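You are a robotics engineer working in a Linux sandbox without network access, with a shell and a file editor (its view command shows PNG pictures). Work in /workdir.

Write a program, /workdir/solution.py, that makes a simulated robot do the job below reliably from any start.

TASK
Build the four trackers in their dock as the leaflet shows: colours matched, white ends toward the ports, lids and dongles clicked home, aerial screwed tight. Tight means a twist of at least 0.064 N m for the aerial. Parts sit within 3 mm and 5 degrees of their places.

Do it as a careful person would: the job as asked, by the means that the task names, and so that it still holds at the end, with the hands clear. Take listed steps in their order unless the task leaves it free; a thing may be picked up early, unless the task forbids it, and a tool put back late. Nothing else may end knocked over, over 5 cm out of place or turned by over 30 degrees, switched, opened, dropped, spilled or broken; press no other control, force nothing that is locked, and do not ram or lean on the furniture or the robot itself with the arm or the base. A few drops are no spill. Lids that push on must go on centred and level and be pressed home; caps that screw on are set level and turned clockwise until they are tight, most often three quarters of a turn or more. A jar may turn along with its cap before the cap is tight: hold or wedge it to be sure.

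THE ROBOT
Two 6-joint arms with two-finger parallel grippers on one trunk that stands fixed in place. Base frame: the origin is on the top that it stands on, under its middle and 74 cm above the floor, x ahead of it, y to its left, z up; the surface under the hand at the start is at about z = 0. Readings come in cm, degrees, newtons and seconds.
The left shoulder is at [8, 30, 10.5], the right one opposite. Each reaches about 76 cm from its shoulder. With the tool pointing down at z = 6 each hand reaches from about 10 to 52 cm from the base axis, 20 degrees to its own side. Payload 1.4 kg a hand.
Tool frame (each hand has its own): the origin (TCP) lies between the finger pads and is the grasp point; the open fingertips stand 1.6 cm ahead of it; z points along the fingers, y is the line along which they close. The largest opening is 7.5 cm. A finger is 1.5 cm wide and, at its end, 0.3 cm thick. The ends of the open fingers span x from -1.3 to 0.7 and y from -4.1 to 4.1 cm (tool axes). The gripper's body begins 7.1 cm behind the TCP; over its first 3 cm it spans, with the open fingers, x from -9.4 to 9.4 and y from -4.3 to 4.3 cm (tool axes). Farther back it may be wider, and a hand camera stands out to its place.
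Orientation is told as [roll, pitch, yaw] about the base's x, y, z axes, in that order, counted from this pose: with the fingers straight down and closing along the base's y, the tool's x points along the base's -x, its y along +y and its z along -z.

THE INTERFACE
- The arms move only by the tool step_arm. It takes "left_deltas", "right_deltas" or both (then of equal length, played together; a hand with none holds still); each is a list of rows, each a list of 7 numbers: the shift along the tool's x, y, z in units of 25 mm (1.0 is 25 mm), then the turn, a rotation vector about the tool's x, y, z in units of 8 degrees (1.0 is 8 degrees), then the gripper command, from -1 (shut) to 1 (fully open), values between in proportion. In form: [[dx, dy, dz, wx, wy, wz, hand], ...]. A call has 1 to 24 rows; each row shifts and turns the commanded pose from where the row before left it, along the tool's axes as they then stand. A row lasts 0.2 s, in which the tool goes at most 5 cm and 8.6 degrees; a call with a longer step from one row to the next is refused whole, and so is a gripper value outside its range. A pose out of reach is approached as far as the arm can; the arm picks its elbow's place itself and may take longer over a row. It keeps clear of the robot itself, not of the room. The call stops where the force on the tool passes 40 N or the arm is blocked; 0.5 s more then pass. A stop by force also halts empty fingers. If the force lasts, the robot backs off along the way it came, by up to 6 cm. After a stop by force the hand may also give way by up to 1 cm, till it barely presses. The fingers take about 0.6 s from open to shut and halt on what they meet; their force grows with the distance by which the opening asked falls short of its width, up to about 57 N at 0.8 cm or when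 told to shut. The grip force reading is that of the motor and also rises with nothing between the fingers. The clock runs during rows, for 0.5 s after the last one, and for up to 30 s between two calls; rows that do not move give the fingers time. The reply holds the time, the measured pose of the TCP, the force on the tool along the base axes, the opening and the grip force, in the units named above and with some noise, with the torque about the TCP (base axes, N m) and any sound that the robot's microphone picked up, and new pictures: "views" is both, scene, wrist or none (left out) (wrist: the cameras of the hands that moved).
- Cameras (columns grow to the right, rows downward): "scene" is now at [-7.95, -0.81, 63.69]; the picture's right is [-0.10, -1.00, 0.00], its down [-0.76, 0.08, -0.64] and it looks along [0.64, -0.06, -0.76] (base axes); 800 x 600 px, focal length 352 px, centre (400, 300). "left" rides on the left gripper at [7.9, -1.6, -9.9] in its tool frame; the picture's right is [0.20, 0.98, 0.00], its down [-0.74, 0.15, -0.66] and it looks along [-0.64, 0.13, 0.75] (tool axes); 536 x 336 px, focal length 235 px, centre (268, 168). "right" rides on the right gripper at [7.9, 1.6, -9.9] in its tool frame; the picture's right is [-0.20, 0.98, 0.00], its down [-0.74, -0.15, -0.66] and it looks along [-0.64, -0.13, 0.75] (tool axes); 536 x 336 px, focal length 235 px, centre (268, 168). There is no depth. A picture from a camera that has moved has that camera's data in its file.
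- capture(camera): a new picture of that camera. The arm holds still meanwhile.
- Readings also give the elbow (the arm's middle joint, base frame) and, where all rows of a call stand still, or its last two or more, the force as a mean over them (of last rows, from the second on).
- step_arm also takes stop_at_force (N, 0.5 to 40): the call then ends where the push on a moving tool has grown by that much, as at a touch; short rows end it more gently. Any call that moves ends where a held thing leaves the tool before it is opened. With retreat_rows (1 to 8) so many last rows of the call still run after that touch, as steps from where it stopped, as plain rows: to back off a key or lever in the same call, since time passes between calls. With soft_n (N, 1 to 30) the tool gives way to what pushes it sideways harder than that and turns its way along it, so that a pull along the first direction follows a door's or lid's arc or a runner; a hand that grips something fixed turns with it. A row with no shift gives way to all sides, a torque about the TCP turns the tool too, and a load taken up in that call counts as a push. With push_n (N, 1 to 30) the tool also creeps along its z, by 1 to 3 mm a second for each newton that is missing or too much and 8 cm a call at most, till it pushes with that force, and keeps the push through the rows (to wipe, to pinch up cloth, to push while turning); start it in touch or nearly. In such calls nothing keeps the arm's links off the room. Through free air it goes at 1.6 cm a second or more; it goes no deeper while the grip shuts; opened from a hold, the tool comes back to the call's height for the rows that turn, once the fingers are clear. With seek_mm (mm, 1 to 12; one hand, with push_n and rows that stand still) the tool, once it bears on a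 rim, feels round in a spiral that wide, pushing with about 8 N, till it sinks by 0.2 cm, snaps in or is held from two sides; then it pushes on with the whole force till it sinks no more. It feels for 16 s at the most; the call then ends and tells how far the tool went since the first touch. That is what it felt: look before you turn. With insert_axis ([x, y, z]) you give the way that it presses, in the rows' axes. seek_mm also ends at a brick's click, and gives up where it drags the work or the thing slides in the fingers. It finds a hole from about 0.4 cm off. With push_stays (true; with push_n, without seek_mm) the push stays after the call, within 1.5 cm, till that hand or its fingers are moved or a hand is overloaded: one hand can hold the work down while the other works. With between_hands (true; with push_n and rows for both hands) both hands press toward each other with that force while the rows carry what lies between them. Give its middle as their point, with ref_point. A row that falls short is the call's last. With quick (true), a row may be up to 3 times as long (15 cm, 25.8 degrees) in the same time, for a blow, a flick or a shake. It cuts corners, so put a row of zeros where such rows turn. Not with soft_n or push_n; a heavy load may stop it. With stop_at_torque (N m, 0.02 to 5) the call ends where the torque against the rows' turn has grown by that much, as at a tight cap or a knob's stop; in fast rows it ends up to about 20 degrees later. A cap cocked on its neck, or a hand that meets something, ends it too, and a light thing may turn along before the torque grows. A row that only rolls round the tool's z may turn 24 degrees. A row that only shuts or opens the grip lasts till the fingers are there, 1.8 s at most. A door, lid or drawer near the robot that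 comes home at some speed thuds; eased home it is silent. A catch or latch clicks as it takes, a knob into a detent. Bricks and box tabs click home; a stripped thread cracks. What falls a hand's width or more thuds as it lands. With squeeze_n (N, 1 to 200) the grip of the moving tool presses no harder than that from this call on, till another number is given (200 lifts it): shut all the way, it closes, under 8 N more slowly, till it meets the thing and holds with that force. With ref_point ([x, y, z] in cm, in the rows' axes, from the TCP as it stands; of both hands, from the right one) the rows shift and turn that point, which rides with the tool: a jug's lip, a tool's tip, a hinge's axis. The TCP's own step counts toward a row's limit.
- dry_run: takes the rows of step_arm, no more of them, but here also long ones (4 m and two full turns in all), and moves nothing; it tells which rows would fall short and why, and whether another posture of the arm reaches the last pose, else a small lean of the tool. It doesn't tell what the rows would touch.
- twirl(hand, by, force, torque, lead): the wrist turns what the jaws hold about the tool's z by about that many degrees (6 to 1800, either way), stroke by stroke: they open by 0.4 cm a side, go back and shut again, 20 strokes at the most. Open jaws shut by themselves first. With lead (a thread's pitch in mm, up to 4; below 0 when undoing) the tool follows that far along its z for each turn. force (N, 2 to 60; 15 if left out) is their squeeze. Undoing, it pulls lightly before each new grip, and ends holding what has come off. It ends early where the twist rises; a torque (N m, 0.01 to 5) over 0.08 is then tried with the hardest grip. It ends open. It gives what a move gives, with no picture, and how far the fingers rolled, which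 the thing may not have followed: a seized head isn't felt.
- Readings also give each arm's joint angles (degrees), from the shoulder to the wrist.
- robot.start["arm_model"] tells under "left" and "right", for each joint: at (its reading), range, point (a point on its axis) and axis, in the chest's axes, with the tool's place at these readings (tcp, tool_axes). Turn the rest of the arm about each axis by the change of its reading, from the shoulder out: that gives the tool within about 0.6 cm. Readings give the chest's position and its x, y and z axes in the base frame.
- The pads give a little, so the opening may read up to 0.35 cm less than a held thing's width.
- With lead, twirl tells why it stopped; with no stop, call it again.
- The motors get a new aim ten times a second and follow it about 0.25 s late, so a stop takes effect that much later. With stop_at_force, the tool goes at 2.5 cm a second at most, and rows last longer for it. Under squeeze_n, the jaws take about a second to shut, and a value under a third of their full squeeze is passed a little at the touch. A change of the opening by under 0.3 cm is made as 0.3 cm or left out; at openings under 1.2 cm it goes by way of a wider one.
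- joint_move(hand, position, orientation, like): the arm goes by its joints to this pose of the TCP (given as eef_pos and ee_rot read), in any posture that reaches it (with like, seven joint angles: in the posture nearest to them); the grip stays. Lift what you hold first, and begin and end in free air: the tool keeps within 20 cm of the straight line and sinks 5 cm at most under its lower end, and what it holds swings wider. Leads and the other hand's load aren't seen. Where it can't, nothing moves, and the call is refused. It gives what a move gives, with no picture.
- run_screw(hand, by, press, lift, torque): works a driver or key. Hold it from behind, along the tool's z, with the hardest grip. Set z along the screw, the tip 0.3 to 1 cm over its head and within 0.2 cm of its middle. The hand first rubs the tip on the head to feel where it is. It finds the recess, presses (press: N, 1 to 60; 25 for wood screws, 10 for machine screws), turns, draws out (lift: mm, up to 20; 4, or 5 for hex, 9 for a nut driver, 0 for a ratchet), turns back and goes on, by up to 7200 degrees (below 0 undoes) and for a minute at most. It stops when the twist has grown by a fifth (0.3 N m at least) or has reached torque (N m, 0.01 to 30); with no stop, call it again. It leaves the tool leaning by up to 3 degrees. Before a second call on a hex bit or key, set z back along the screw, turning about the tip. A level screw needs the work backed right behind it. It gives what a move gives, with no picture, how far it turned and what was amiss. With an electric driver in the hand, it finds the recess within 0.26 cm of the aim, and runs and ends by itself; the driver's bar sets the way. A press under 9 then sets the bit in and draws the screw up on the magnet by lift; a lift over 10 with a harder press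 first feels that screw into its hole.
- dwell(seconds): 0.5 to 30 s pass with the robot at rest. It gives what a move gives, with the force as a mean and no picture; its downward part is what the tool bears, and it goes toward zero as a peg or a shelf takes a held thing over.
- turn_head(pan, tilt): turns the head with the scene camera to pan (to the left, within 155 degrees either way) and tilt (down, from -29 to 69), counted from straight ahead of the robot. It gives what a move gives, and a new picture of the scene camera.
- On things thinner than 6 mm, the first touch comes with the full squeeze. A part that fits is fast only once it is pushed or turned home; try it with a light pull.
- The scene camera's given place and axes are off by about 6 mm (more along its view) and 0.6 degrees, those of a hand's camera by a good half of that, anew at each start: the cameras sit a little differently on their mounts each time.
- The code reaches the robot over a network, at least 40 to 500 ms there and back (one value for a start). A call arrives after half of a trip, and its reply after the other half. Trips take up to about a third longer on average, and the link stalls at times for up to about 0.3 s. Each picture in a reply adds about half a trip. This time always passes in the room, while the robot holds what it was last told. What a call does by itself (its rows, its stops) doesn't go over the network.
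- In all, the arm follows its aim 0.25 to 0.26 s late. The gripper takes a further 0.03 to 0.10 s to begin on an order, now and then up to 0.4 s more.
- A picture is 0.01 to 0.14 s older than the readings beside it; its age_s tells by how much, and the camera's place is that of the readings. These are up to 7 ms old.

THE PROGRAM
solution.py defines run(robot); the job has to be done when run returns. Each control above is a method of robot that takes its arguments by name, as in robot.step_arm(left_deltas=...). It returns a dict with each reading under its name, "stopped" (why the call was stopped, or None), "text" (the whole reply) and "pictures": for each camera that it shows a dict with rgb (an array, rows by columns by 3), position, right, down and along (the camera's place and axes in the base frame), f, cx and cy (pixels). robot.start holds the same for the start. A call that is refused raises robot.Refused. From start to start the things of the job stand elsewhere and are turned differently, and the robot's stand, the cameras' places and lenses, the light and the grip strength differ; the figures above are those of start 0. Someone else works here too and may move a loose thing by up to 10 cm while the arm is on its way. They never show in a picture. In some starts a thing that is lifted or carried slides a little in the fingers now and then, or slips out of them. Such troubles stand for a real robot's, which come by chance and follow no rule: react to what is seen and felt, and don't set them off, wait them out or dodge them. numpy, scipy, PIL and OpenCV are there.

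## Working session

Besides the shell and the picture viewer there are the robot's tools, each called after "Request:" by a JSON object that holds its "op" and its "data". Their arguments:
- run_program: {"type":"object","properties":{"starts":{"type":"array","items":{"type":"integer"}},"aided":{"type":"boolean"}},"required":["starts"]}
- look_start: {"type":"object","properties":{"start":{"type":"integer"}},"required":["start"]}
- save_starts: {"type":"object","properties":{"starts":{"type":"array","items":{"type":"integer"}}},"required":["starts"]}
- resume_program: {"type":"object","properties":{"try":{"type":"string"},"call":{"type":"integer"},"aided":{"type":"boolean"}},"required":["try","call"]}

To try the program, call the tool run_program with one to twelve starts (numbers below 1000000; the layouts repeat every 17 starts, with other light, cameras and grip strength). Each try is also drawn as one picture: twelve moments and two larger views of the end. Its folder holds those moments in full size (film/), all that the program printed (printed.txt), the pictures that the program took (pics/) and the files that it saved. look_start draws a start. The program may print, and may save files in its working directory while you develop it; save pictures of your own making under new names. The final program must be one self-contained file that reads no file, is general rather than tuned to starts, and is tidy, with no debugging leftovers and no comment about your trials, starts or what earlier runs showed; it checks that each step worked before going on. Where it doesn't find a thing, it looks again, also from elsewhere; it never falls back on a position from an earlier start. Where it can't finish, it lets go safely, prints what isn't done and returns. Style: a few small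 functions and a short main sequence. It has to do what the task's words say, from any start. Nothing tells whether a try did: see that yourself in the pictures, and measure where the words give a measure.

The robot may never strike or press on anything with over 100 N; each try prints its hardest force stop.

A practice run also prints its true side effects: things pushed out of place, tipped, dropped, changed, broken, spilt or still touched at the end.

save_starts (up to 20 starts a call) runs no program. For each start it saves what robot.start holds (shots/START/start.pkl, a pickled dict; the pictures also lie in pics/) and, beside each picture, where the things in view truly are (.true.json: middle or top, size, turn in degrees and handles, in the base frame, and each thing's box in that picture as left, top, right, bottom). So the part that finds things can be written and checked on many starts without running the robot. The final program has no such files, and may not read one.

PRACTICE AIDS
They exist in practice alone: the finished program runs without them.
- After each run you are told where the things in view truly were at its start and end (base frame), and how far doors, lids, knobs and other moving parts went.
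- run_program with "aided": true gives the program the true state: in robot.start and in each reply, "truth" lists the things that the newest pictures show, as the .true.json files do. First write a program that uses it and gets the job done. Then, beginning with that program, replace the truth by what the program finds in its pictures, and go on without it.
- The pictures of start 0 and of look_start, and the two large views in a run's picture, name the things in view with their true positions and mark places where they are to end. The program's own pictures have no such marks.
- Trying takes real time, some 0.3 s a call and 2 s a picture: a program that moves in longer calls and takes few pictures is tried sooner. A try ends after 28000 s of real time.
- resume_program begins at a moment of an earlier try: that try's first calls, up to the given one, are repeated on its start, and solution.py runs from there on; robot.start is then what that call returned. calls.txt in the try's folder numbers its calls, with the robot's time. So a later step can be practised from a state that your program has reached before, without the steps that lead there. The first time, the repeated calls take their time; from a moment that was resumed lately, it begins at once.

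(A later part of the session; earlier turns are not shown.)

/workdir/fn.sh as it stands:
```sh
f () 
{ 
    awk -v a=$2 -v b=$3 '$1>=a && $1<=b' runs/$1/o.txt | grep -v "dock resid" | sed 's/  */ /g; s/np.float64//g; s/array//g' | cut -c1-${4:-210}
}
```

```bash
cd /workdir && cat src/7_work.py
```

```text
# ---------------------------------------------------------------- Handling a part

FIRM, LIGHT = 45, 3  # squeezes: to carry a part, and to let it turn between the pads


def approach(cell, name, place):
    """Plans a move and brings its hand over the part, till a look from there bears the plan out."""
    for _ in range(8):
        move = plan(cell, cell.find(name), place)
        arm, (spare, high), cell.focus = move.arm, berth(move.thing), move.thing
        cell.park(but=arm)
        cell.notice(arm.travel(arm.over(move.thing.T @ move.grasp.T, high), move.grasp.width + spare, look=True), 28)
        for thing in cell.loose:
            distance, angle = apart(thing.T, move.thing.T)
            if thing.name == name and distance < 1.5 and angle < 15 and thing.quality > SURE:
                if pick_effort(arm, thing, move.grasp, cell.obstacles(arm, but=thing)) < NEVER:
                    cell.focus = thing
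                    return move._replace(thing=thing)
    raise Trouble('it is never where it was seen')


def look_closely(cell, shot, thing):
    """A part as a picture from right over it shows it."""
    height, tilt = (.3, 3) if thing.perched else (.08 + .004 * cell.off_dock(thing), .5)
    seen = recognise(shot, thing.name, thing.T, doubt(.35, .35, height, tilt, tilt, 2), cell.around(thing), margin=1.2)
    hidden = cell.shown(shot, thing) < .4
    if seen.quality < (SURE if hidden else .18) or apart(seen.T, thing.T)[1] > 15:
        if not (thing.perched or hidden):
            raise Trouble('it is not under the hand')
        seen = thing
    if thing.kind in PRINTED and not thing.perched and right_way_up(shot, seen.model, seen.T) < -.04:
        raise Trouble('it lies the other way up')
    return seen.T


def straddle(cell, arm, thing, grasp):
    """Lowers the fingers around a part, as widely open as there is room for. Gives the part's pose."""
    blocks = cell.obstacles(arm, but=thing)
    wider = min((1.2, .6, 0), key=lambda wider: pick_effort(arm, thing, grasp, blocks, wider) - wider)
    arm.opening, T = min(grasp.width + berth(thing)[0] + wider, 7.5), thing.T
    for _ in range(3):
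        shot, lag = arm.hover(shift(z=1.6) @ T @ grasp.T)
        T = look_closely(cell, shot, thing)
        if arm.land(T @ grasp.T, lag):
            break
    return T


def take(cell, move):
    arm, grasp, square = move.arm, move.grasp, move.final if move.aside else move.grasp
    T = straddle(cell, arm, move.thing, grasp)
    arm.grip(0, squeeze_n=FIRM)
    least = 1.5 * min(move.thing.model.half) if move.aside else grasp.width - .2
    if not least < arm.read('width') < grasp.width + .25:
        raise Trouble('the fingers did not close on it')
    offset = vector(inv(arm.tool()) @ T @ grasp.T) * [1, 0, 1, 0, 1, 0]
    arm.held = Thing(move.thing.name, pose(offset) @ inv(square.T))
    cell.loose.remove(move.thing)
    arm.rise(3.5)


def release(arm, spare, high):
    """Takes the load off the hand, opens it and lifts it clear. Gives the picture from there."""
    arm.play((arm.reading(), 2))
    arm.held = None
    arm.grip(arm.read('width') + .2 + spare)
    return arm.rise(high, look=True)


def set_down(cell, arm, T):
    """Puts the held part on the table."""
    thing, tool = Thing(arm.held.name, T), T @ inv(arm.held.T)
    arm.travel(arm.over(tool, 3.3))
    legs, lag = arm.descent(shift(z=.3) @ tool)
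    arm.play(*legs, (arm.solve(tool, [0, 0, -1.5], T[:3, 3]) + lag, 3))
    cell.loose.append(thing)
    cell.focus = thing
    release(arm, *berth(thing))


def refit(cell, arm, shot, dock, guesses, enough=.45):
    """Fits the held part from each guess (a pose, its covariance, its pivot and a handicap). Tells how well the best agrees."""
    model, others = arm.held.model, [(DOCK, dock), *((thing.model, thing.T) for thing in cell.assembly(dock))]
    if arm.held.kind == 'dongle':
        shot = shot.keyed(HUES[arm.held.name[1]])
    fits = [(*fit_model(shot, model, T, spread, others, pivot)[:2], handicap) for T, spread, pivot, handicap in guesses]
    T, agreed, _ = max(fits, key=lambda found: found[1] - found[2], default=(None, 0, 0))
    if agreed > enough:
        arm.held = Thing(arm.held.name, inv(arm.tool()) @ T)
    return agreed


def check_grip(arm):
    if arm.read('width') < .6:
        raise Trouble('it has slipped from the fingers')


def hidden_in_hand(cell, arm):
    return arm.held.kind == 'dongle' and arm.blind(arm.tool(), apply(arm.tool(), TIP[:3, 3]), cell.obstacles(arm))


def sight(cell, arm, shot):
    """Finds the dock in a hand's picture, and how the part lies in the fingers. Gives the dock's pose."""
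    check_grip(arm)
    dock = cell.sight_dock(shot, [Thing(arm.held.name, arm.tool() @ arm.held.T)])
    if dock is None:
        raise Trouble('the dock is not where it was')
    T, pads = arm.tool() @ arm.held.T, arm.tool() @ PAD
    if hidden_in_hand(cell, arm):
        return dock
    ray = np.r_[unit(PAD[:3, 3] - arm.mount[:3, 3]), 0, 0, 0]
    flat = np.eye(6) - .9 * np.outer(ray, ray) * (arm.held.kind in SLIM)
    guesses = (T, flat @ doubt(.1, .03, .1, .7, 1.5, .7) @ flat, pads, 0), (T, doubt(.4, .04, .4, 1, 7, 1), pads, .08)
    agreed = refit(cell, arm, shot, dock, guesses)
    if agreed < .5 and arm.held.kind == 'dongle':
        turned = [about(pads[:3, 3], pose([0, 0, 0, *np.radians(angle) * pads[:3, 1]])) @ T for angle in range(-48, 49, 8)]
        refit(cell, arm, shot, dock, [(T, doubt(.3, .04, .3, 1, 5, 1), pads, 0) for T in turned], max(.55, agreed + .15))
    elif agreed < .35:
        raise Trouble('it is not to be seen in the fingers')
    return dock


def gauge(cell, arm, tilts, likeliest, level):
    """Finds how a slim part is tilted in the fingers, by the level in the dock's frame that its foot stands on, if any."""
    shot = arm.play((arm.command, 1), look=True)
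    check_grip(arm)
    part, tool, guesses = arm.held, arm.tool(), []
    dock = cell.sight_dock(shot, [Thing(part.name, tool @ part.T)])
    dock, sole = cell.dock if dock is None else dock, CORNERS[::2] * [*SEATS[part.kind].corner, part.model.half[2] - .07]
    for tilt in tilts:
        T = tool @ about(PAD[:3, 3], turn('y', tilt_of(part.T) - tilt)) @ part.T
        height, handicap = apply(inv(dock) @ T, sole)[:, 2].min(), .15 * ((tilt - likeliest) / 25) ** 2
        if level is None:
            guesses.append((T, doubt(.3, .04, .3, 1, 7, 1), tool @ PAD, handicap))
        elif abs(height - level) < .9:
            T = shift(z=level - height) @ T
            foot = shift(*apply(T, sole.mean(0))) @ turn('z', yaw_of(tool))
            guesses.append((T, doubt(.35, .04, .03, 1, 7, 1), foot, handicap + abs(height - level) / 8))
    return refit(cell, arm, shot, dock, guesses) > .45


def stand_up(cell, move):
    """Swings a dongle's plug down: it is held lightly and pushed against the side of the dock."""
    arm, end = move.arm, move.final.tilt
    for _ in range(4):
        start, found = tilt_of(arm.held.T), plan_swing(cell, move, arm.held.T)
        if not found:
            break
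        wall, poses = found
        out = wall[:3, 1]
        arm.travel(arm.over(shift(*1.5 * out) @ poses[0], 3.5))
        if not arm.land(shift(*.6 * out) @ poses[0]) and arm.tool()[2, 3] > poses[0][2, 3] + .8:
            raise Trouble('it does not get down beside the dock')
        arm.grip(0, squeeze_n=LIGHT)
        arm.play(*((arm.solve(T, -1.3 * out, apply(T, PAD[:3, 3])), 3) for T in poses), lenient=True)
        for _ in range(10):
            short = (arm.tool() @ PAD - poses[-1] @ PAD)[:3, 3] @ out
            if short < .12:
                break
            arm.play((arm.solve(shift(*-max(.8 * short, .25) * out) @ arm.tool(arm.command)), 2))
        arm.grip(0, squeeze_n=FIRM)
        arm.play((arm.solve(shift(*2 * out + [0, 0, .5]) @ poses[-1]), 4))
        touching = arm.touch_down()
        if not gauge(cell, arm, start + np.linspace(.3, 1.3, 10) * (end - start), end, -DOCK_TOP if touching else None):
            raise Trouble('it is not to be seen in the fingers')
        arm.rise(4)
        tilt = tilt_of(arm.held.T)
        tool = shift(z=SEATS['dongle'].rest) @ cell.dock @ move.goal @ grasp_of(move.thing, move.final.yaw, tilt).T
        if touching and (abs(tilt - end) < 7 or abs(tilt - end) < 16 and effort(arm, tool, cell.obstacles(arm), move.grasp.width, 3) < 9):
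            return
        if touching and abs(tilt - start) < 3:
            break
    raise Trouble('it does not stand up in the fingers')


# ---------------------------------------------------------------- Fitting a part into the dock

def cornered(part, foot, signs, offset, height, tilted):
    """The tool's pose for a held part, off its place and dipped toward one corner of its foot."""
    corner = np.array(SEATS[part.kind].corner)
    lean = tilted * signs * (corner != 0) * np.minimum(14, 5.4 / np.maximum(abs(corner), .1))
    dip = about([*signs * abs(corner), 0], turn('y', lean[0]) @ turn('x', -lean[1]))
    return foot @ shift(*offset * signs * np.sign(corner), height) @ dip @ shift(z=part.model.half[2]) @ inv(part.T)


def feel_in(cell, arm, place, lag, push):
    """Dips one corner of the held part over the rim, works it into that corner and levels it. Gives its offset then.

    The pushes go along x and y by turns: a slanting one would stick on the first wall that it meets.
    """
    part, seat = arm.held, SEATS[arm.held.kind]
    foot, depth = place @ shift(z=seat.rest - part.model.half[2]), seat.rim - seat.rest
    blocks, width, options = cell.obstacles(arm), arm.read('width'), []
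    pushes = [(push, 0, 4), (push, 0, 1), (0, 0, 2), (0, push, 4), (0, push, 1), (0, 0, 2)] * 2
    stages = [(-.25, depth - .2, 1, [0, 0, -2.5], 3), *((0, depth - .2, 1, [x, y, -2.5], rows) for x, y, rows in pushes),
              (0, depth - .2, 0, [.7, .7, -3], 5), (0, 0, 0, [0, 0, -4], 3)]
    for signs in grid((-1, 1), (-1, 1)):
        axes = foot[:3, :3] * [*signs * np.copysign(1, seat.corner), 1]
        legs = [(arm.solve(cornered(part, foot, signs, *where), axes @ force, foot[:3, 3]) + lag, rows)
                for *where, force, rows in stages]
        start, room = cornered(part, foot, signs, -.25, depth + .1, 1), min(arm.self_clearance(q, width) for q, _ in legs[:7])
        cost = effort(arm, shift(z=-.3) @ start, blocks, width, 1.7) + 20 * max(0, .9 - room)
        options.append((cost + cell.whim(), arm.descent(start, lag)[0] + legs))
    arm.play(*min(options, key=lambda option: option[0])[1], lenient=True)
    offset = (inv(place) @ arm.tool() @ part.T)[:3, 3]
    return norm(offset[:2]), offset[2]


def click_home(cell, arm, place):
    """Presses the held part down, a little harder each time, till it is heard to snap in."""
    tool = arm.tool()
    for force in SEATS[arm.held.kind].push + np.arange(0, 13, 4):
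        if 'snap' not in cell.sounds:
            arm.play((arm.solve(tool, [0, 0, -force], place[:3, 3]), 5), lenient=True)
    arm.play((arm.solve(tool), 4))
    return 'snap' in cell.sounds


def insert(cell, arm, goal, click):
    """Brings the held part to its goal in the dock and lets go of it there. Gives the picture from above it."""
    seat, push, cell.sounds = SEATS[arm.held.kind], 3.5, ''
    dock = sight(cell, arm, arm.travel(arm.over(cell.dock @ goal @ inv(arm.held.T), seat.rim + 2.5), look=True))
    for tries, along in enumerate((0, 0, .15, -.15, 0)):  # along the line of sight, a picture tells least
        lag = None
        for _ in range(2):
            q = arm.solve(shift(z=seat.rest) @ dock @ goal @ inv(arm.held.T))
            if slack(q) < 0 or arm.clearance(q, cell.obstacles(arm), arm.read('width')) < -.3:
                raise Trouble('it has turned in the fingers')
            shot, lag = arm.hover(shift(z=seat.rim + .7) @ dock @ goal @ inv(arm.held.T), lag)
            dock = sight(cell, arm, shot)
        aside = along * unit(arm.tool()[:3, 0] * [1, 1, 0]) + rng.normal(0, .015 * tries, 3) * [1, 1, 0]
        astray, height = feel_in(cell, arm, shift(*aside) @ dock @ goal, lag, push)
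        sunk = astray < (.3 if any(seat.corner) else .24) and height < (seat.rest + seat.rim) / 2 + .04 * tries * click
        if sunk and (not click or click_home(cell, arm, dock @ goal)):
            return release(arm, seat.spare, berth(arm.held)[1] - 1.5)
        if not sunk and arm.held.kind == 'dongle' and not hidden_in_hand(cell, arm):
            tilt, plug = tilt_of(arm.held.T), apply(inv(dock) @ arm.tool() @ arm.held.T, [0, 0, -2.2])
            if all(abs(plug[:2]) < DOCK.half[:2] - .4):
                gauge(cell, arm, tilt + np.arange(-14, 15, 7), tilt, 0)
        cell.setbacks, push = cell.setbacks + 1, push + (.8 if astray < .35 else -.4)
        arm.play((arm.reading(), 2))
        dock = sight(cell, arm, arm.rise(seat.rim + 1.5, look=True))
    raise Trouble('it does not go in')


def seated(cell, shot, name, goal):
    """Tells if a picture shows a part sitting at its goal in the dock."""
    dock = cell.sight_dock(shot, [Thing(name, cell.dock @ goal)])
    thing = Thing(name, (cell.dock if dock is None else dock) @ goal)
    T, agreed, _ = fit_model(shot, thing.model, thing.T, doubt(.15, .15, .15, 2, 2, 2), cell.around(thing))
    distance, angle = apart(T, thing.T)
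    return distance < .4 and angle < 5 if agreed > .5 else 'snap' in cell.sounds


def install(cell, name, place):
    """Fetches a part and fits it, by way of other places where one grasp cannot do it."""
    for _ in range(10):
        move = approach(cell, name, place)
        take(cell, move)
        if move.aside:
            set_down(cell, move.arm, move.goal)
            continue
        if move.grasp.tilt != move.final.tilt:
            stand_up(cell, move)
        home = apart(move.goal, place)[0] < 1
        shot = insert(cell, move.arm, move.goal, click=home and SEATS[name[0]].push > 0)
        cell.focus = Thing(name, cell.dock @ move.goal)
        if not seated(cell, shot, name, move.goal):
            raise Trouble('it does not sit right')
        if home:
            cell.focus = None
            return cell.fitted.append(Thing(name, move.goal))
        cell.loose.append(cell.focus)
    raise Trouble('it does not get to its place')


def make_room(cell, jobs):
    """Slides the dock a little, once at the most, if the next place in it is too near the robot for a hand."""
    slide = not cell.slid and awkwardness(cell, jobs[:1]) > 6 and plan_slide(cell, jobs)
    if not slide:
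        return
    (arm, T, way, length), force, aim, gone = slide, 4, 1, 0
    cell.park(but=arm)
    arm.travel(arm.over(T, 4), 0)
    arm.land(T)
    cell.slid = True
    while gone < length + .7 and force < 28:
        arm.play((arm.solve(shift(*aim * way) @ T, force * way, apply(T, TIP[:3, 3])), 3), lenient=True)
        gone = (arm.tool() @ TIP - T @ TIP)[:3, 3] @ way
        aim, force = (aim, force + 1) if gone < aim - .1 else (aim + .3, force)
    cell.origin = shift(*max(0, gone - .9) * way) @ cell.origin
    cell.variance[:3, :3] += np.diag([.05, .05, 1])
    cell.assume(cell.belief)
    arm.play((arm.solve(shift(*(gone - 1) * way) @ T), 3))
    cell.sight_dock(arm.rise(6, look=True))
    cell.survey()


def twirl(cell):
    """Takes the aerial in a fresh, square grip and turns it on. Gives the robot's reply."""
    aerial, options = Thing(AERIAL, cell.dock @ place_of(*AERIAL)), []
    for arm in cell.arms:
        blocks = cell.obstacles(arm)
        costs = [pick_effort(arm, aerial, grasp_of(aerial, yaw, 0), blocks) for yaw in range(0, 360, 15)]
        options += [(np.roll(costs, -i + 5)[:11].sum() + 9 * costs[i] + cell.whim(), arm, 15 * i) for i in range(24)]
    _, arm, yaw = min(options, key=lambda option: option[0])
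    grasp, (spare, high) = grasp_of(aerial, yaw, 0), berth(aerial)
    cell.park(but=arm)
    cell.sight_dock(arm.travel(arm.over(aerial.T @ grasp.T, high), grasp.width + spare, look=True))
    straddle(cell, arm, Thing(AERIAL, cell.dock @ place_of(*AERIAL)), grasp)
    reply = cell.call('twirl', hand=arm.name, by=600, force=20, torque=.13, lead=.7)
    arm.anchor()
    arm.grip(grasp.width + spare)
    arm.rise(high)
    return reply


def tighten(cell):
    """Screws the aerial down till it stands twice the twist that is asked for in three grips running.

    One would not do: in a crooked grip the twist rises too.
    """
    firm = 0
    for _ in range(12):
        reply = twirl(cell)
        firm = 1 + firm * (reply['fingers rolled'] < 25) if 'rose to the torque' in str(reply['stopped']) else 0
        if firm == 3:
            cell.tight = True
            return
    raise Trouble('the aerial does not come tight')


# ---------------------------------------------------------------- The job

def recover(cell):
    """Frees the hands, puts down what they hold, and parks the arms."""
    for arm in cell.arms:
        if arm.held and arm.read('width') > .6:
            arm.rise(max(2.5, 12 - arm.tool()[2, 3]))
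            set_down(cell, arm, parking_spot(cell, arm))
        elif abs(arm.command - PARK).max() > 4:
            if arm.held:
                cell.focus, arm.held = Thing(arm.held.name, arm.tool() @ arm.held.T), None
            release(arm, 1.2 * (arm.read('width') > .6), max(1, 12 - arm.tool()[2, 3]))
    cell.park()


def parking_spot(cell, arm):
    thing, blocks = Thing(arm.held.name, arm.tool() @ arm.held.T), cell.obstacles(arm)
    for T in (spot @ thing.levelled() for spot in free_spots(cell, thing)):
        if effort(arm, T @ inv(arm.held.T), blocks, arm.read('width') + 1.4, 5) < 15:
            return T
    raise Trouble('there is no room to put it down')


def persist(cell, step, *arguments):
    """Does a step; after a mishap, looks for the part and at the table anew, and tries again."""
    cell.setbacks = 0
    for attempt in range(10):
        try:
            if attempt:
                recover(cell)
                if cell.focus:
                    cell.locate(cell.focus)
                    cell.focus = None
                cell.survey()
            return step(cell, *arguments)
        except Exception as trouble:
            if attempt == 9:
                raise
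            print(f'Trying again: {trouble}.')
            cell.setbacks += 1


def get_ready(cell):
    """Parks the arms, and learns where the things and the hands truly are."""
    for arm in cell.arms:
        arm.play((np.r_[arm.command[0], PARK[1], arm.command[2:]], 2), (PARK, 2))
    persist(cell, Cell.survey)
    for arm in cell.arms:
        persist(cell, Cell.calibrate, arm)
    persist(cell, Cell.survey)
    persist(cell, Cell.take_stock)


def pending(cell):
    """The parts that are still to be fitted, in the leaflet's order."""
    jobs = [AERIAL, *product(('shell', 'battery', 'lid', 'dongle'), BAYS)]
    return [job for job in jobs if all(apart(thing.T, place_of(*job))[0] > .1 for thing in cell.fitted)]


def build(cell):
    """Fits what is pending. Within a step, the bays nearest to an arm's base come first, while there is most room."""
    room = lambda colour: norm(abs(apply(cell.dock, [BAYS.get(colour, 0), PORT_Y, 0])[:2] - [6, 0]) - [0, 30])
    todo = sorted(pending(cell), key=lambda job: (list(SEATS).index(job[0]), room(job[1])))
    jobs = [(job if job in STOCK else (job[0], None), place_of(*job)) for job in todo]
    for i, (name, place) in enumerate(jobs):
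        persist(cell, make_room, jobs[i:])
        persist(cell, install, name, place)
        if name == AERIAL:
            persist(cell, tighten)


def run(robot):
    cell = Cell(robot)
    try:
        get_ready(cell)
        for _ in range(2):
            build(cell)
            persist(cell, Cell.audit)
            if not pending(cell):
                break
    except Exception as trouble:
        print(f'Stopped, because {trouble}.')
        try:
            recover(cell)
        except Exception as trouble:
            print(f'The arms stay where they are, because {trouble}.')
    left = [f'{colour or "the"} {kind}' for kind, colour in pending(cell)] + ['tightening the aerial'] * (not cell.tight)
    print('Not done: ' + ', '.join(left) if left else 'All four trackers are built.')
```

```bash
cd /workdir && . ./fn.sh; f 066_start257 575 700 150 | grep -v "straddle\|sight " | head -90; cat runs/066_start257/printed.txt | tail -20
```

```text
 575 1893 took w 5.93 of 5.96 42.1
 575 1893 set down [29.5 3. 0.7]
 577 1900 > step_arm stopped in row 5 (left hand): the held thing left the tool; the commanded pose is now the measured one ['stopped in row 5 (left h
 577 1900 anchor: tool off command mm [35.6, -44.3, -19.9] deg [-0.4, -0.2, -41.5] lean 0.4
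 578 1901 !! play it has slipped from the fingers
 578 1901 !! play it has slipped from the fingers
 578 1901 !! set_down it has slipped from the fingers
 578 1901 !! install it has slipped from the fingers
 578 1901 PRINT Trying again: it has slipped from the fingers.
 578 1901 recover
 585 1922 FALLEN 6.9s ('lid', None) merit 1.24 table [30.46 8.38 0.7 ] up [0. 0. 1.] from [ 0. -0.] true-est [-1.6, 2.2, -0.1] yaw -107/-108 tilt 0 im
 591 1947 survey 7 dock mm [4.1, 4.1, 0.0] deg [0.0, 0.0, -0.0] bdon:0.97 lid:0.96 ydon:0.73 rdon:0.92 gdon:0.91 lid:0.71 rac:0.81
 591 1947 === install ('lid', None) 10.5 real 985s
 591 1947 plan 0.3s left ('lid', None) [30.7 8.4 0.6] q0.71 yaw 90 tilt 0 0 cost 0.3 [10.5 -2.2] 
 592 1959 notice im158 gone [] new []
 594 1964 land True 0 open 6.8 mm [-1.0, -0.9, -0.8] deg [0.0, -0.1, -0.0] z/cmd 0.8/-3.4/0N
 596 1968 took w 4.32 of 4.36 41.8
 601 1987 feel_in True mm [0.7, -1.3, -0.4] deg [-0.7, -0.9, -0.0] push 3.5
 602 1989 > step_arm None ['heard: snap'] {'left': [0.8, -0.9, 21.3]}
 603 1990 click True 1 mm [-0.6, -1.2, -0.8] deg [-0.7, -0.9, 0.2]
 606 1995 INSPECT ('lid', None) ok agreed 1.00 mm [0.1, -0.7, -0.5] deg [-0.7, -0.1, 0.1] TRUE off [0.3, 0.5, -1.0] yaw 1 tilt 0 im163
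 606 1995 === install ('lid', None) -10.5 real 1008s
 606 1995 plan 0.4s right ('lid', None) [ 49. -22.5 0.4] q0.96 yaw 270 tilt -8 -8 cost 0.6 ASIDE [29.5 0. ] up [-0. 0. 1.]->[0. 0. 1.]
 608 2003 notice im164 gone [] new []
 615 2013 land False 5 open 6.8 mm [-0.6, 0.3, -3.7] deg [-0.3, -0.6, 0.1] z/cmd 4.9/-5.6/4N 4.6/-9.4/5N 4.5/-13.0/7N 4.1/-16.6/9N 4.0/-19.8/9N 3.8/-2
 622 2023 land False 5 open 6.8 mm [-0.7, 0.5, -3.9] deg [-0.4, -1.0, 0.1] z/cmd 5.0/-3.3/0N 4.6/-7.3/6N 4.5/-10.9/6N 4.2/-14.4/8N 3.9/-17.7/8N 4.0/-2
 629 2033 land False 5 open 6.8 mm [-0.8, 0.1, -3.9] deg [-0.4, -0.8, -0.0] z/cmd 4.9/-5.0/4N 4.8/-8.8/6N 4.5/-12.6/7N 4.4/-16.2/8N 4.2/-19.6/10N 4.0/
 631 2036 took w 4.32 of 4.36 43.8
 631 2036 set down [29.5 0. 0.7]
 632 2040 SABOTAGE ('lid', None) [33.67 -2.5 3.45]
 632 2040 anchor: tool off command mm [189.2, 169.2, -43.4] deg [2.2, -1.1, 14.6] lean 7.4
 634 2043 anchor: tool off command mm [-47.8, -0.9, 13.3] deg [0.6, 1.6, -3.3] lean 7.3
 635 2044 !! play it has slipped from the fingers
 635 2044 !! set_down it has slipped from the fingers
 635 2044 !! install it has slipped from the fingers
 635 2044 PRINT Trying again: it has slipped from the fingers.
 635 2044 recover
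 643 2070 dock not seen im168
 643 2070 FALLEN 6.5s ('lid', None) merit 0.99 perched [37.42 -4.78 1.16] up [-0.3 -0.02 0.95] from [ 4. -2.] true-est [-1.2, 3.8, 1.4] yaw 80/79 tilt
 649 2095 survey 6 dock mm [3.9, 3.9, 0.0] deg [0.0, 0.0, -0.0] ydon:0.80 bdon:0.97 rdon:0.92 gdon:0.92 rac:0.81 lid:0.70
 649 2095 === install ('lid', None) -10.5 real 1058s
 649 2095 plan 0.2s left ('lid', None) [37.4 -4.8 1.2] q0.70 yaw 270 tilt 0 0 cost 1.9 ASIDE [27. 0.] up [-0.3 -0. 1. ]->[0. 0. 1.]
 650 2107 notice im172 gone [] new []
 653 2113 land True 1 open 6.8 mm [-1.2, 0.1, -0.6] deg [0.3, -0.2, 0.0] z/cmd 2.6/-3.5/0N 0.6/-5.5/3N
 655 2117 took w 4.32 of 4.36 42.3
 655 2117 set down [27. 0. 0.7]
 660 2126 plan 0.1s left ('lid', None) [27. 0. 0.7] q1.00 yaw 180 tilt 0 0 cost 0.6 [-10.5 -2.2] 
 661 2130 notice im174 gone [] new []
 663 2136 land True 0 open 7.5 mm [0.6, 0.3, 0.1] deg [-0.1, -0.4, -0.0] z/cmd -0.1/-3.7/0N
 665 2139 took w 5.93 of 5.96 42.7
 671 2163 feel_in True mm [2.3, -0.5, 0.1] deg [0.2, -1.6, 0.0] push 3.5
 672 2165 > step_arm None ['heard: snap'] {'left': [-1.2, -0.3, 20.1]}
 673 2166 click True 1 mm [2.6, -0.0, -0.4] deg [0.2, -1.7, 0.0]
 676 2170 INSPECT ('lid', None) ok agreed 0.88 mm [0.7, -0.4, -0.4] deg [0.5, -0.2, 0.3] TRUE off [1.1, -1.5, -1.0] yaw 1 tilt 0 im179
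 676 2170 === install ('dongle', 'green') 3.5 real 1093s
 676 2170 plan 0.2s left ('dongle', 'green') [13. -3.5 0.8] q0.92 yaw 270 tilt -66 -16 cost 6.0 [3.5 4.4] 
 677 2176 notice im180 gone [] new []
 679 2181 land True 0 open 4.2 mm [0.3, -0.3, -0.3] deg [0.3, -0.4, -0.1] z/cmd 0.3/-3.0/0N
 681 2184 took w 1.70 of 1.78 39.4
 682 2189 SABOTAGE ('dongle', 'green') [39.3 32.73 13.06]
 682 2189 anchor: tool off command mm [-232.7, 325.2, -214.2] deg [21.1, -32.4, -54.1] lean 12.4
 684 2192 anchor: tool off command mm [148.3, -60.4, -34.0] deg [7.2, 8.8, 19.5] lean 12.5
 685 2193 !! play it has slipped from the fingers
 685 2193 !! stand_up it has slipped from the fingers
 685 2193 !! install it has slipped from the fingers
 685 2193 PRINT Trying again: it has slipped from the fingers.
 685 2193 recover
 693 2218 FALLEN 7.6s ('dongle', 'green') merit 0.42 perched [40.05 26.11 3.26] up [-0. -1. -0.] from [ 1. -7.] true-est [-2.5, 2.9, -0.6] yaw 180/-3 
 699 2244 survey 6 dock mm [3.9, 4.1, 0.0] deg [0.0, 0.0, -0.0] ydon:0.82 rdon:0.78 bdon:0.97 rac:0.80 gdon:0.70 lid:0.56
 699 2244 === install ('dongle', 'green') 3.5 real 1134s
 699 2244 plan 3.1s left ('dongle', 'green') [40. 26.1 3.3] q0.70 yaw 180 tilt -38 -38 cost 24.7 ASIDE [27. 0.] up [-0. -1. -0.]->[ 0. -1. 0.]
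 700 2259 notice im185 gone [] new []
578 Trying again: it has slipped from the fingers.
635 Trying again: it has slipped from the fingers.
685 Trying again: it has slipped from the fingers.
734 Trying again: it has slipped from the fingers.
766 Trying again: it has slipped from the fingers.
819 Trying again: it has slipped from the fingers.
890 Trying again: it has slipped from the fingers.
961 Trying again: it has slipped from the fingers.
1040 Trying again: it is not to be found.
1072 Trying again: it is not to be found.
1107 Trying again: it is not to be found.
1140 Trying again: it is not to be found.
1174 Trying again: it is not to be found.
1210 Trying again: it is not to be found.
1242 Trying again: it is not to be found.
1276 Trying again: it is not to be found.
1312 Trying again: it is not to be found.
1345 Stopped, because it is not to be found.
1349 Not done: green shell, green battery, green lid
calls 1349 fitted 14 real 2443s
```

```bash
cd /workdir && cat src/5_cell.py
```

```text
# ---------------------------------------------------------------- The robot and what it knows of its surroundings

# How far things may be off at first: the dock (x, y, turn), the head's camera, and each arm's base, zeros and hand.
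UNKNOWN = np.r_[3, 3, .05, .5, .5, .9, [.009] * 3,
                np.tile([.3, .3, .3, .015, .015, .005, .5, .7, 1, 1.5, 2.5, 2.5, *[.04] * 3, *[.003] * 3], 2)]
UNEXPLAINED = doubt(.06, .06, .05, .12, .12, .12)
SURE, CLOSE = .55, 40  # the quality from which a sighting is trusted, and the distance of a close look
HEAD_AIMS = [(100, 69), (-100, 69), (45, 52), (-45, 52), (0, 52)]
FROM_BASE = norm(abs(PLAN[..., :2] - [6, 0]) - [0, 30], axis=2)


class Cell:
    """Holds the loose things, the fitted ones (in the dock's frame), and a running estimate of all that is UNKNOWN."""

    def __init__(self, robot):
        self.robot, self.reply, self.sounds, self.setbacks, self.slid, self.tight = robot, robot.start, '', 0, False, False
        self.arms = [Arm(self, name) for name in SIDE]
        self.loose, self.fitted, self.distrusted, self.origin, self.leaflet, self.focus = [], [], [], None, None, None
        self.belief, self.variance, self.head = np.zeros(45), np.eye(45), np.eye(4)

    def call(self, control, **arguments):
        try:
            self.reply = getattr(self.robot, control)(**arguments)
        except self.robot.Refused as refusal:
            raise Trouble(f'{control} was refused: {refusal}')
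        self.sounds += str(self.reply.get('heard', ''))
        return self.reply

    def assume(self, belief):
        error = belief * UNKNOWN
        self.dock, self.head = self.origin @ pose([*error[:2], 0, 0, 0, error[2]]), pose(error[3:9])
        for arm, part in zip(self.arms, error[9:].reshape(2, 18)):
            arm.assume(part)

    def assembly(self, dock=None):
        """The parts that are in the dock."""
        return [Thing(thing.name, (self.dock if dock is None else dock) @ thing.T) for thing in self.fitted]

    def furniture(self):
        return [block(self.dock @ shift(z=-DOCK_TOP / 2), DOCK.half * [1, 1, .5]),
                block(self.leaflet @ BOARD @ shift(0, 15.3, -3), [21, 15.3, 3]), *STAND]

    def obstacles(self, arm, but=None):
        """What an arm has to keep clear of while the other one is parked."""
        other = self.arms[arm is self.arms[0]]
        blocks = [b for thing in self.loose + self.assembly() if thing is not but for b in thing.blocks()]
        wall = block(self.leaflet @ shift(0, 31), [150, 10, 90])
        return np.array(blocks + self.furniture() + other.limbs(PARK) + [FOOT[other.name], wall])

    def body(self, *arms):
        blocks = STAND + list(FOOT.values()) + [limb for arm in arms for limb in arm.limbs(arm.reading())]
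        return [outline(b) for b in blocks]

    def whim(self):
        """A random cost, so that what has failed is not tried in just the same way again."""
        return rng.uniform(0, 2 * self.setbacks)

    def park(self, but=None):
        for arm in self.arms:
            if arm is not but and abs(arm.command - PARK).max() > 4:
                arm.travel(PARK)

    # Looking

    def sight_dock(self, shot, others=()):
        """Fits the dock in a picture and learns from it. Gives its pose as the picture has it, or None."""
        def expect(belief):
            self.assume(belief)
            return inv(shot.camera()) @ self.dock

        def linearise(belief):
            moved = [expect(belief + step) for step in 1e-3 * np.eye(45)]
            here = expect(belief)
            return here, np.array([vector(inv(here) @ T) for T in moved]).T / 1e-3

        here, H = linearise(self.belief)
        shot.T, others = shot.camera(), [(thing.model, thing.T) for thing in [*self.assembly(), *others]]
        prior = 3 * (H @ self.variance @ H.T + UNEXPLAINED) + doubt(.2, .2, .1, .2, .2, .4)
        seen, agreed, information = fit_model(shot, DOCK, self.dock, prior, others, self.dock)
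        if agreed < .55:
            return None
        seen, noise, belief = inv(shot.T) @ seen, inv(information + 1e-3 * np.eye(6)) + UNEXPLAINED, self.belief
        for again in (True, False):
            gain = self.variance @ H.T @ inv(H @ self.variance @ H.T + noise)
            belief = self.belief + gain @ (vector(inv(here) @ seen) + H @ (belief - self.belief))
            if again:
                here, H = linearise(belief)
        self.belief, self.variance = belief, self.variance - gain @ H @ self.variance + np.diag([1e-5] * 3 + [1e-4] * 42)
        self.assume(belief)
        shot.T = shot.camera()
        return shot.T @ seen

    def distrust(self, thing, at_most=1.):
        """Lowers the trust in a sighting, and in later ones of that place from afar."""
        thing.quality = min(.6 * thing.quality, at_most)
        self.distrusted.append(thing)

    def notice(self, shot, reach):
        """Brings the loose things up to date with a picture, as far as `reach`. Only a close look rules a thing out."""
        eye, fresh = shot.T[:3, 3], []
        for thing in list(self.loose):
            distance, shown = norm(thing.T[:3, 3] - eye), self.shown(shot, thing)
            if distance < reach and not thing.perched and shown > (.45 if thing.kind == 'rack' else .75):
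                height = .15 if eye[2] - thing.T[2, 3] > .5 * distance else .7  # seen from the side, the arm's sag shows
                again = recognise(shot, thing.name, thing.T, doubt(.7, .7, height, 1, 1, 3), self.around(thing))
                if again.quality > SURE:
                    self.loose.remove(thing)
                    fresh.append(again)
                elif distance < CLOSE:
                    self.distrust(thing, 2 * again.quality)
        hidden = [outline(b) for b in self.furniture()[:2]] + [apply(t.T, CORNERS * t.model.half) for t in self.assembly()]
        region = (norm(PLAN - eye, axis=2) < reach) & (FROM_BASE < 72) & (apply(inv(self.leaflet), PLAN)[..., 1] < 20)
        view = PlanView(shot, 1, hidden, self.body(), region)
        self.cover = np.where(view.free & (self.cover <= 0), np.where(view.label >= BARE, 1, -1), self.cover)
        fresh += find_things(view, fresh + [thing for thing in self.loose if thing.quality > SURE], self.setbacks > 0)
        for rack in [thing for thing in fresh if thing.kind == 'rack' and self.lacks(AERIAL, SURE)]:
            fresh.append(recognise(shot, AERIAL, rack.T @ SOCKET, doubt(.3, .3, .2, 1, 1, 3), [(rack.model, rack.T)]))
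        for thing in fresh:
            if norm(thing.T[:3, 3] - eye) < CLOSE and thing.quality > SURE:
                self.distrusted = [other for other in self.distrusted if not thing.overlaps(other)]
            thing.quality *= .6 ** sum(map(thing.overlaps, self.distrusted))
        ranked, self.loose = sorted(fresh + self.loose, key=lambda thing: -thing.quality - .2 * (thing in fresh)), []
        for thing in ranked:
            if thing.quality > (.3 if self.lacks(thing.name, SURE) else SURE) and not any(map(thing.overlaps, self.loose)):
                self.loose.append(thing)

    def count(self, name, quality):
        return sum(thing.name == name and thing.quality > quality for thing in self.loose + self.fitted)

    def lacks(self, name, quality=0):
        return self.count(name, quality) < STOCK[name]

    def shown(self, shot, thing):
        """The share of a thing that a picture should show."""
        eye, points = shot.T[:3, 3], apply(thing.T, thing.model.points)
        depth = render(self.around(thing), eye, unit(points - eye))[0]
        return shot.shows(points) * np.mean(depth > norm(points - eye, axis=1) - 1.5)

    def around(self, thing):
        """The models that may hide a thing or show behind it."""
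        others = [t for t in self.loose + self.assembly() if t.name != thing.name or not t.overlaps(thing)]
        near = [(t.model, t.T) for t in others if norm(t.T[:3, 3] - thing.T[:3, 3]) < 12]
        return near + [(DOCK, self.dock)] * bool(self.off_dock(thing) < 7)

    def off_dock(self, thing):
        return norm(np.maximum(abs(apply(inv(self.dock), thing.T[:3, 3])) - DOCK.half, 0)[:2])

    def head_shot(self, pan, tilt):
        picture = self.call('turn_head', pan=pan, tilt=tilt)['pictures']['scene']
        given = pose(vector(frame(picture['position'], unit(picture['down']), unit(picture['along']))))
        return Shot(picture, lambda: given @ self.head, self.body(*self.arms))

    def survey(self):
        """Parks the arms and looks over the whole table with the head. Gives the pictures."""
        self.park()
        shots = [self.head_shot(pan + rng.uniform(-8, 8) * (self.setbacks > 1), tilt) for pan, tilt in HEAD_AIMS][::-1]
        if self.origin is None or all([self.sight_dock(shot) is None for shot in shots[:3]]):
            (dock, merit), shot = max(((find_dock(shot), shot) for shot in shots), key=lambda found: found[0][1])
            if merit < .45:
                raise Trouble('the dock is not to be seen')
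            dock = fit_model(shot, DOCK, dock, doubt(.5, .5, .6, .6, .6, 1.5))[0]
            self.origin = shift(*dock[:2, 3], DOCK_TOP) @ turn('z', yaw_of(dock))
            self.belief[:3], self.variance[:3], self.variance[:, :3] = 0, 0, 0
            self.variance[:3, :3] = np.eye(3)
            for shot in shots[:3]:
                self.sight_dock(shot)
        for shot in shots:
            shot.T = shot.camera()
        self.leaflet = max((find_leaflet(shot) for shot in shots[:3]), key=lambda found: found[1])[0]
        self.cover = np.zeros(PLAN.shape[:2], np.float32)  # 1: bare table, -1: something else, 0: not in any picture
        self.visited = []
        for shot in shots:
            self.notice(shot, 115)
        if self.lacks(AERIAL) and not self.setbacks:
            self.loose += [Thing(AERIAL, thing.T @ SOCKET, .5) for thing in self.loose if thing.kind == 'rack']
        return shots

    def audit(self):
        """Strikes off the fitted parts that are not in their places, judging each stack from its top."""
        shots = self.survey()
        for part in self.fitted[::-1]:
            if not any(part.overlaps(other) and other.T[2, 3] > part.T[2, 3] for other in self.fitted):
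                thing = Thing(part.name, self.dock @ part.T)
                seen = [recognise(shot, thing.name, thing.T, doubt(.2, .2, .15, 2, 2, 2), self.around(thing), margin=9)
                        for shot in shots if self.shown(shot, thing) > .75]
                if seen and not any(found.quality > .45 and apart(found.T, thing.T)[0] < .5 for found in seen):
                    self.fitted.remove(part)

    def viewpoints(self, arm, target, margin, height):
        """Some postures from which a hand's camera has a point in view, from about this far above."""
        blocks, found = self.obstacles(arm), []
        for _ in range(2500):
            R = turn('z', rng.uniform(0, 360)) @ DOWN @ turn('y', rng.normal(0, 16)) @ turn('x', rng.normal(0, 13))
            camera = R @ arm.mount
            ray = camera[:3, :3] @ [rng.uniform(-.5, .5), rng.uniform(-.45, 0), 1]
            T = shift(*target + ray * rng.uniform(.8, 1.2) * height / min(ray[2], -.01) - camera[:3, 3]) @ R
            q = arm.solve(T)
            if unit(ray)[2] < -.4 and slack(q) > 5 and arm.clearance(q, blocks, 7.5, floor=1.5) > margin:
                found += [q] * bool(arm.self_clearance(q, 7.5) > 2.5)
            if len(found) == 25:
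                break
        return sorted(found, key=lambda q: norm(arm.tool(q)[:3, 3] - target))[:15]

    def view_anew(self, arm, target, margin, height, been):
        """A hand's picture of a point, from a side unlike those that the hand has been at."""
        choices = self.viewpoints(arm, target, margin, height)
        if choices:
            self.park(but=arm)
            been.append(max(choices, key=lambda q: min((norm(q - other) for other in been), default=0)))
            return arm.travel(been[-1], 7.5, margin, look=True)

    def calibrate(self, arm):
        """Shows the dock to a hand's camera from several sides."""
        been, sighted = [], 0
        for _ in range(12):
            shot = self.view_anew(arm, apply(self.dock, [rng.uniform(-8, 8), 0, 0]), 3 if sighted < 2 else 2, 18.5, been)
            sighted += shot is not None and self.sight_dock(shot) is not None
            if sighted == 6:
                return
        if sighted < 3:
            raise Trouble(f'the {arm.name} hand cannot see the dock')

    def locate(self, lost):
        """Looks from three sides for a part that may have fallen or been knocked over near its last known place."""
        near, been, shots = lost.T[:3, 3] * [1, 1, 0], [], []
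        for arm in sorted(self.arms, key=lambda arm: -arm.side * near[1]):
            shots = shots or [shot for _ in range(3) if (shot := self.view_anew(arm, near + [0, 0, 2], 3.5, 21, been))]
        known = [thing for thing in self.loose if thing is not lost]
        for shot in shots:
            vivid = cv2.dilate(np.float32(np.ptp(shot.rgb, axis=2) > .2 + .2 * shot.rgb.max(2)), np.ones((9, 9)))
            shot.free = shot.without([outline(self.furniture()[1])]) * np.maximum(shot.without(self.body()), vivid)
            self.sight_dock(shot)
        scene = [(DOCK, self.dock), *((t.model, t.T) for t in known + self.assembly() if norm(t.T[:3, 3] - near) < 28)]
        if shots:
            thing = fallen(shots, scene, lost.name, near)
            self.loose = known + [thing] * bool(thing)
            self.distrusted += [lost] * (not thing)

    def explore(self):
        """Looks with a hand at a doubtful thing, or else at the likeliest place that no picture has explained."""
        points, cover = PLAN[::5, ::5], self.cover[::5, ::5]
        known = self.furniture() + list(FOOT.values()) + [b for thing in self.loose for b in thing.blocks()]
        likely = (distances(points.reshape(-1, 3), np.array(known)).min(0) > 2.5).reshape(cover.shape) & (cover <= 0)
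        likely = cv2.blur(np.float32(likely & (FROM_BASE[::5, ::5] < 62)), (4, 4)) * (apply(inv(self.leaflet), points)[..., 1] < 10)
        table = cv2.GaussianBlur(cover, (0, 0), 7) / (cv2.GaussianBlur(abs(cover), (0, 0), 7) + .03)
        likely *= np.exp(4 * table - (norm(points - self.dock[:3, 3], axis=2) / 45) ** 2)
        doubtful = [t.T[:3, 3] for t in sorted(self.loose, key=lambda t: t.quality)
                    if (self.lacks(t.name, SURE) if t.quality <= SURE else self.count(t.name, SURE) > STOCK[t.name])]
        doubtful = [point for point in doubtful if all(norm(point - other) > 2 for other in self.visited)]
        target = doubtful[0] if doubtful else points.reshape(-1, 3)[likely.argmax()]
        self.cover[norm(PLAN - target, axis=2) < 4] = 1
        self.visited.append(target)
        for arm in sorted(self.arms, key=lambda arm: -arm.side * target[1]):
            for q in sorted(self.viewpoints(arm, target, 4, 24), key=lambda q: apart(arm.tool(q), self.dock)[0])[:1]:
                self.park(but=arm)
                return self.notice(arm.travel(q, 7.5, 2.5, look=True), 42)

    def take_stock(self):
        """Looks for all that the head has not made out."""
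        for _ in range(8):
            if any(self.lacks(name, SURE) for name in STOCK):
                self.explore()

    def find(self, name):
        """The loose things of this name, fallen ones before all. If none is known, looks again, and from elsewhere."""
        for search in range(14):
            found = [thing for thing in self.loose if thing.name == name and (thing.quality > SURE or search > 9)]
            if found:
                return [thing for thing in found if thing.perched or thing.upset() or not self.off_dock(thing)][:1] or found
            if search == 1:
                self.survey()
            elif search in (5, 9):
                lost = [thing.T for thing in self.distrusted if thing.name == name and search == 5]
                self.locate(Thing(name, [self.dock, *lost][-1]))
            elif search or any(thing.name == name for thing in self.loose):
                self.explore()
        raise Trouble('it is not to be found')
```

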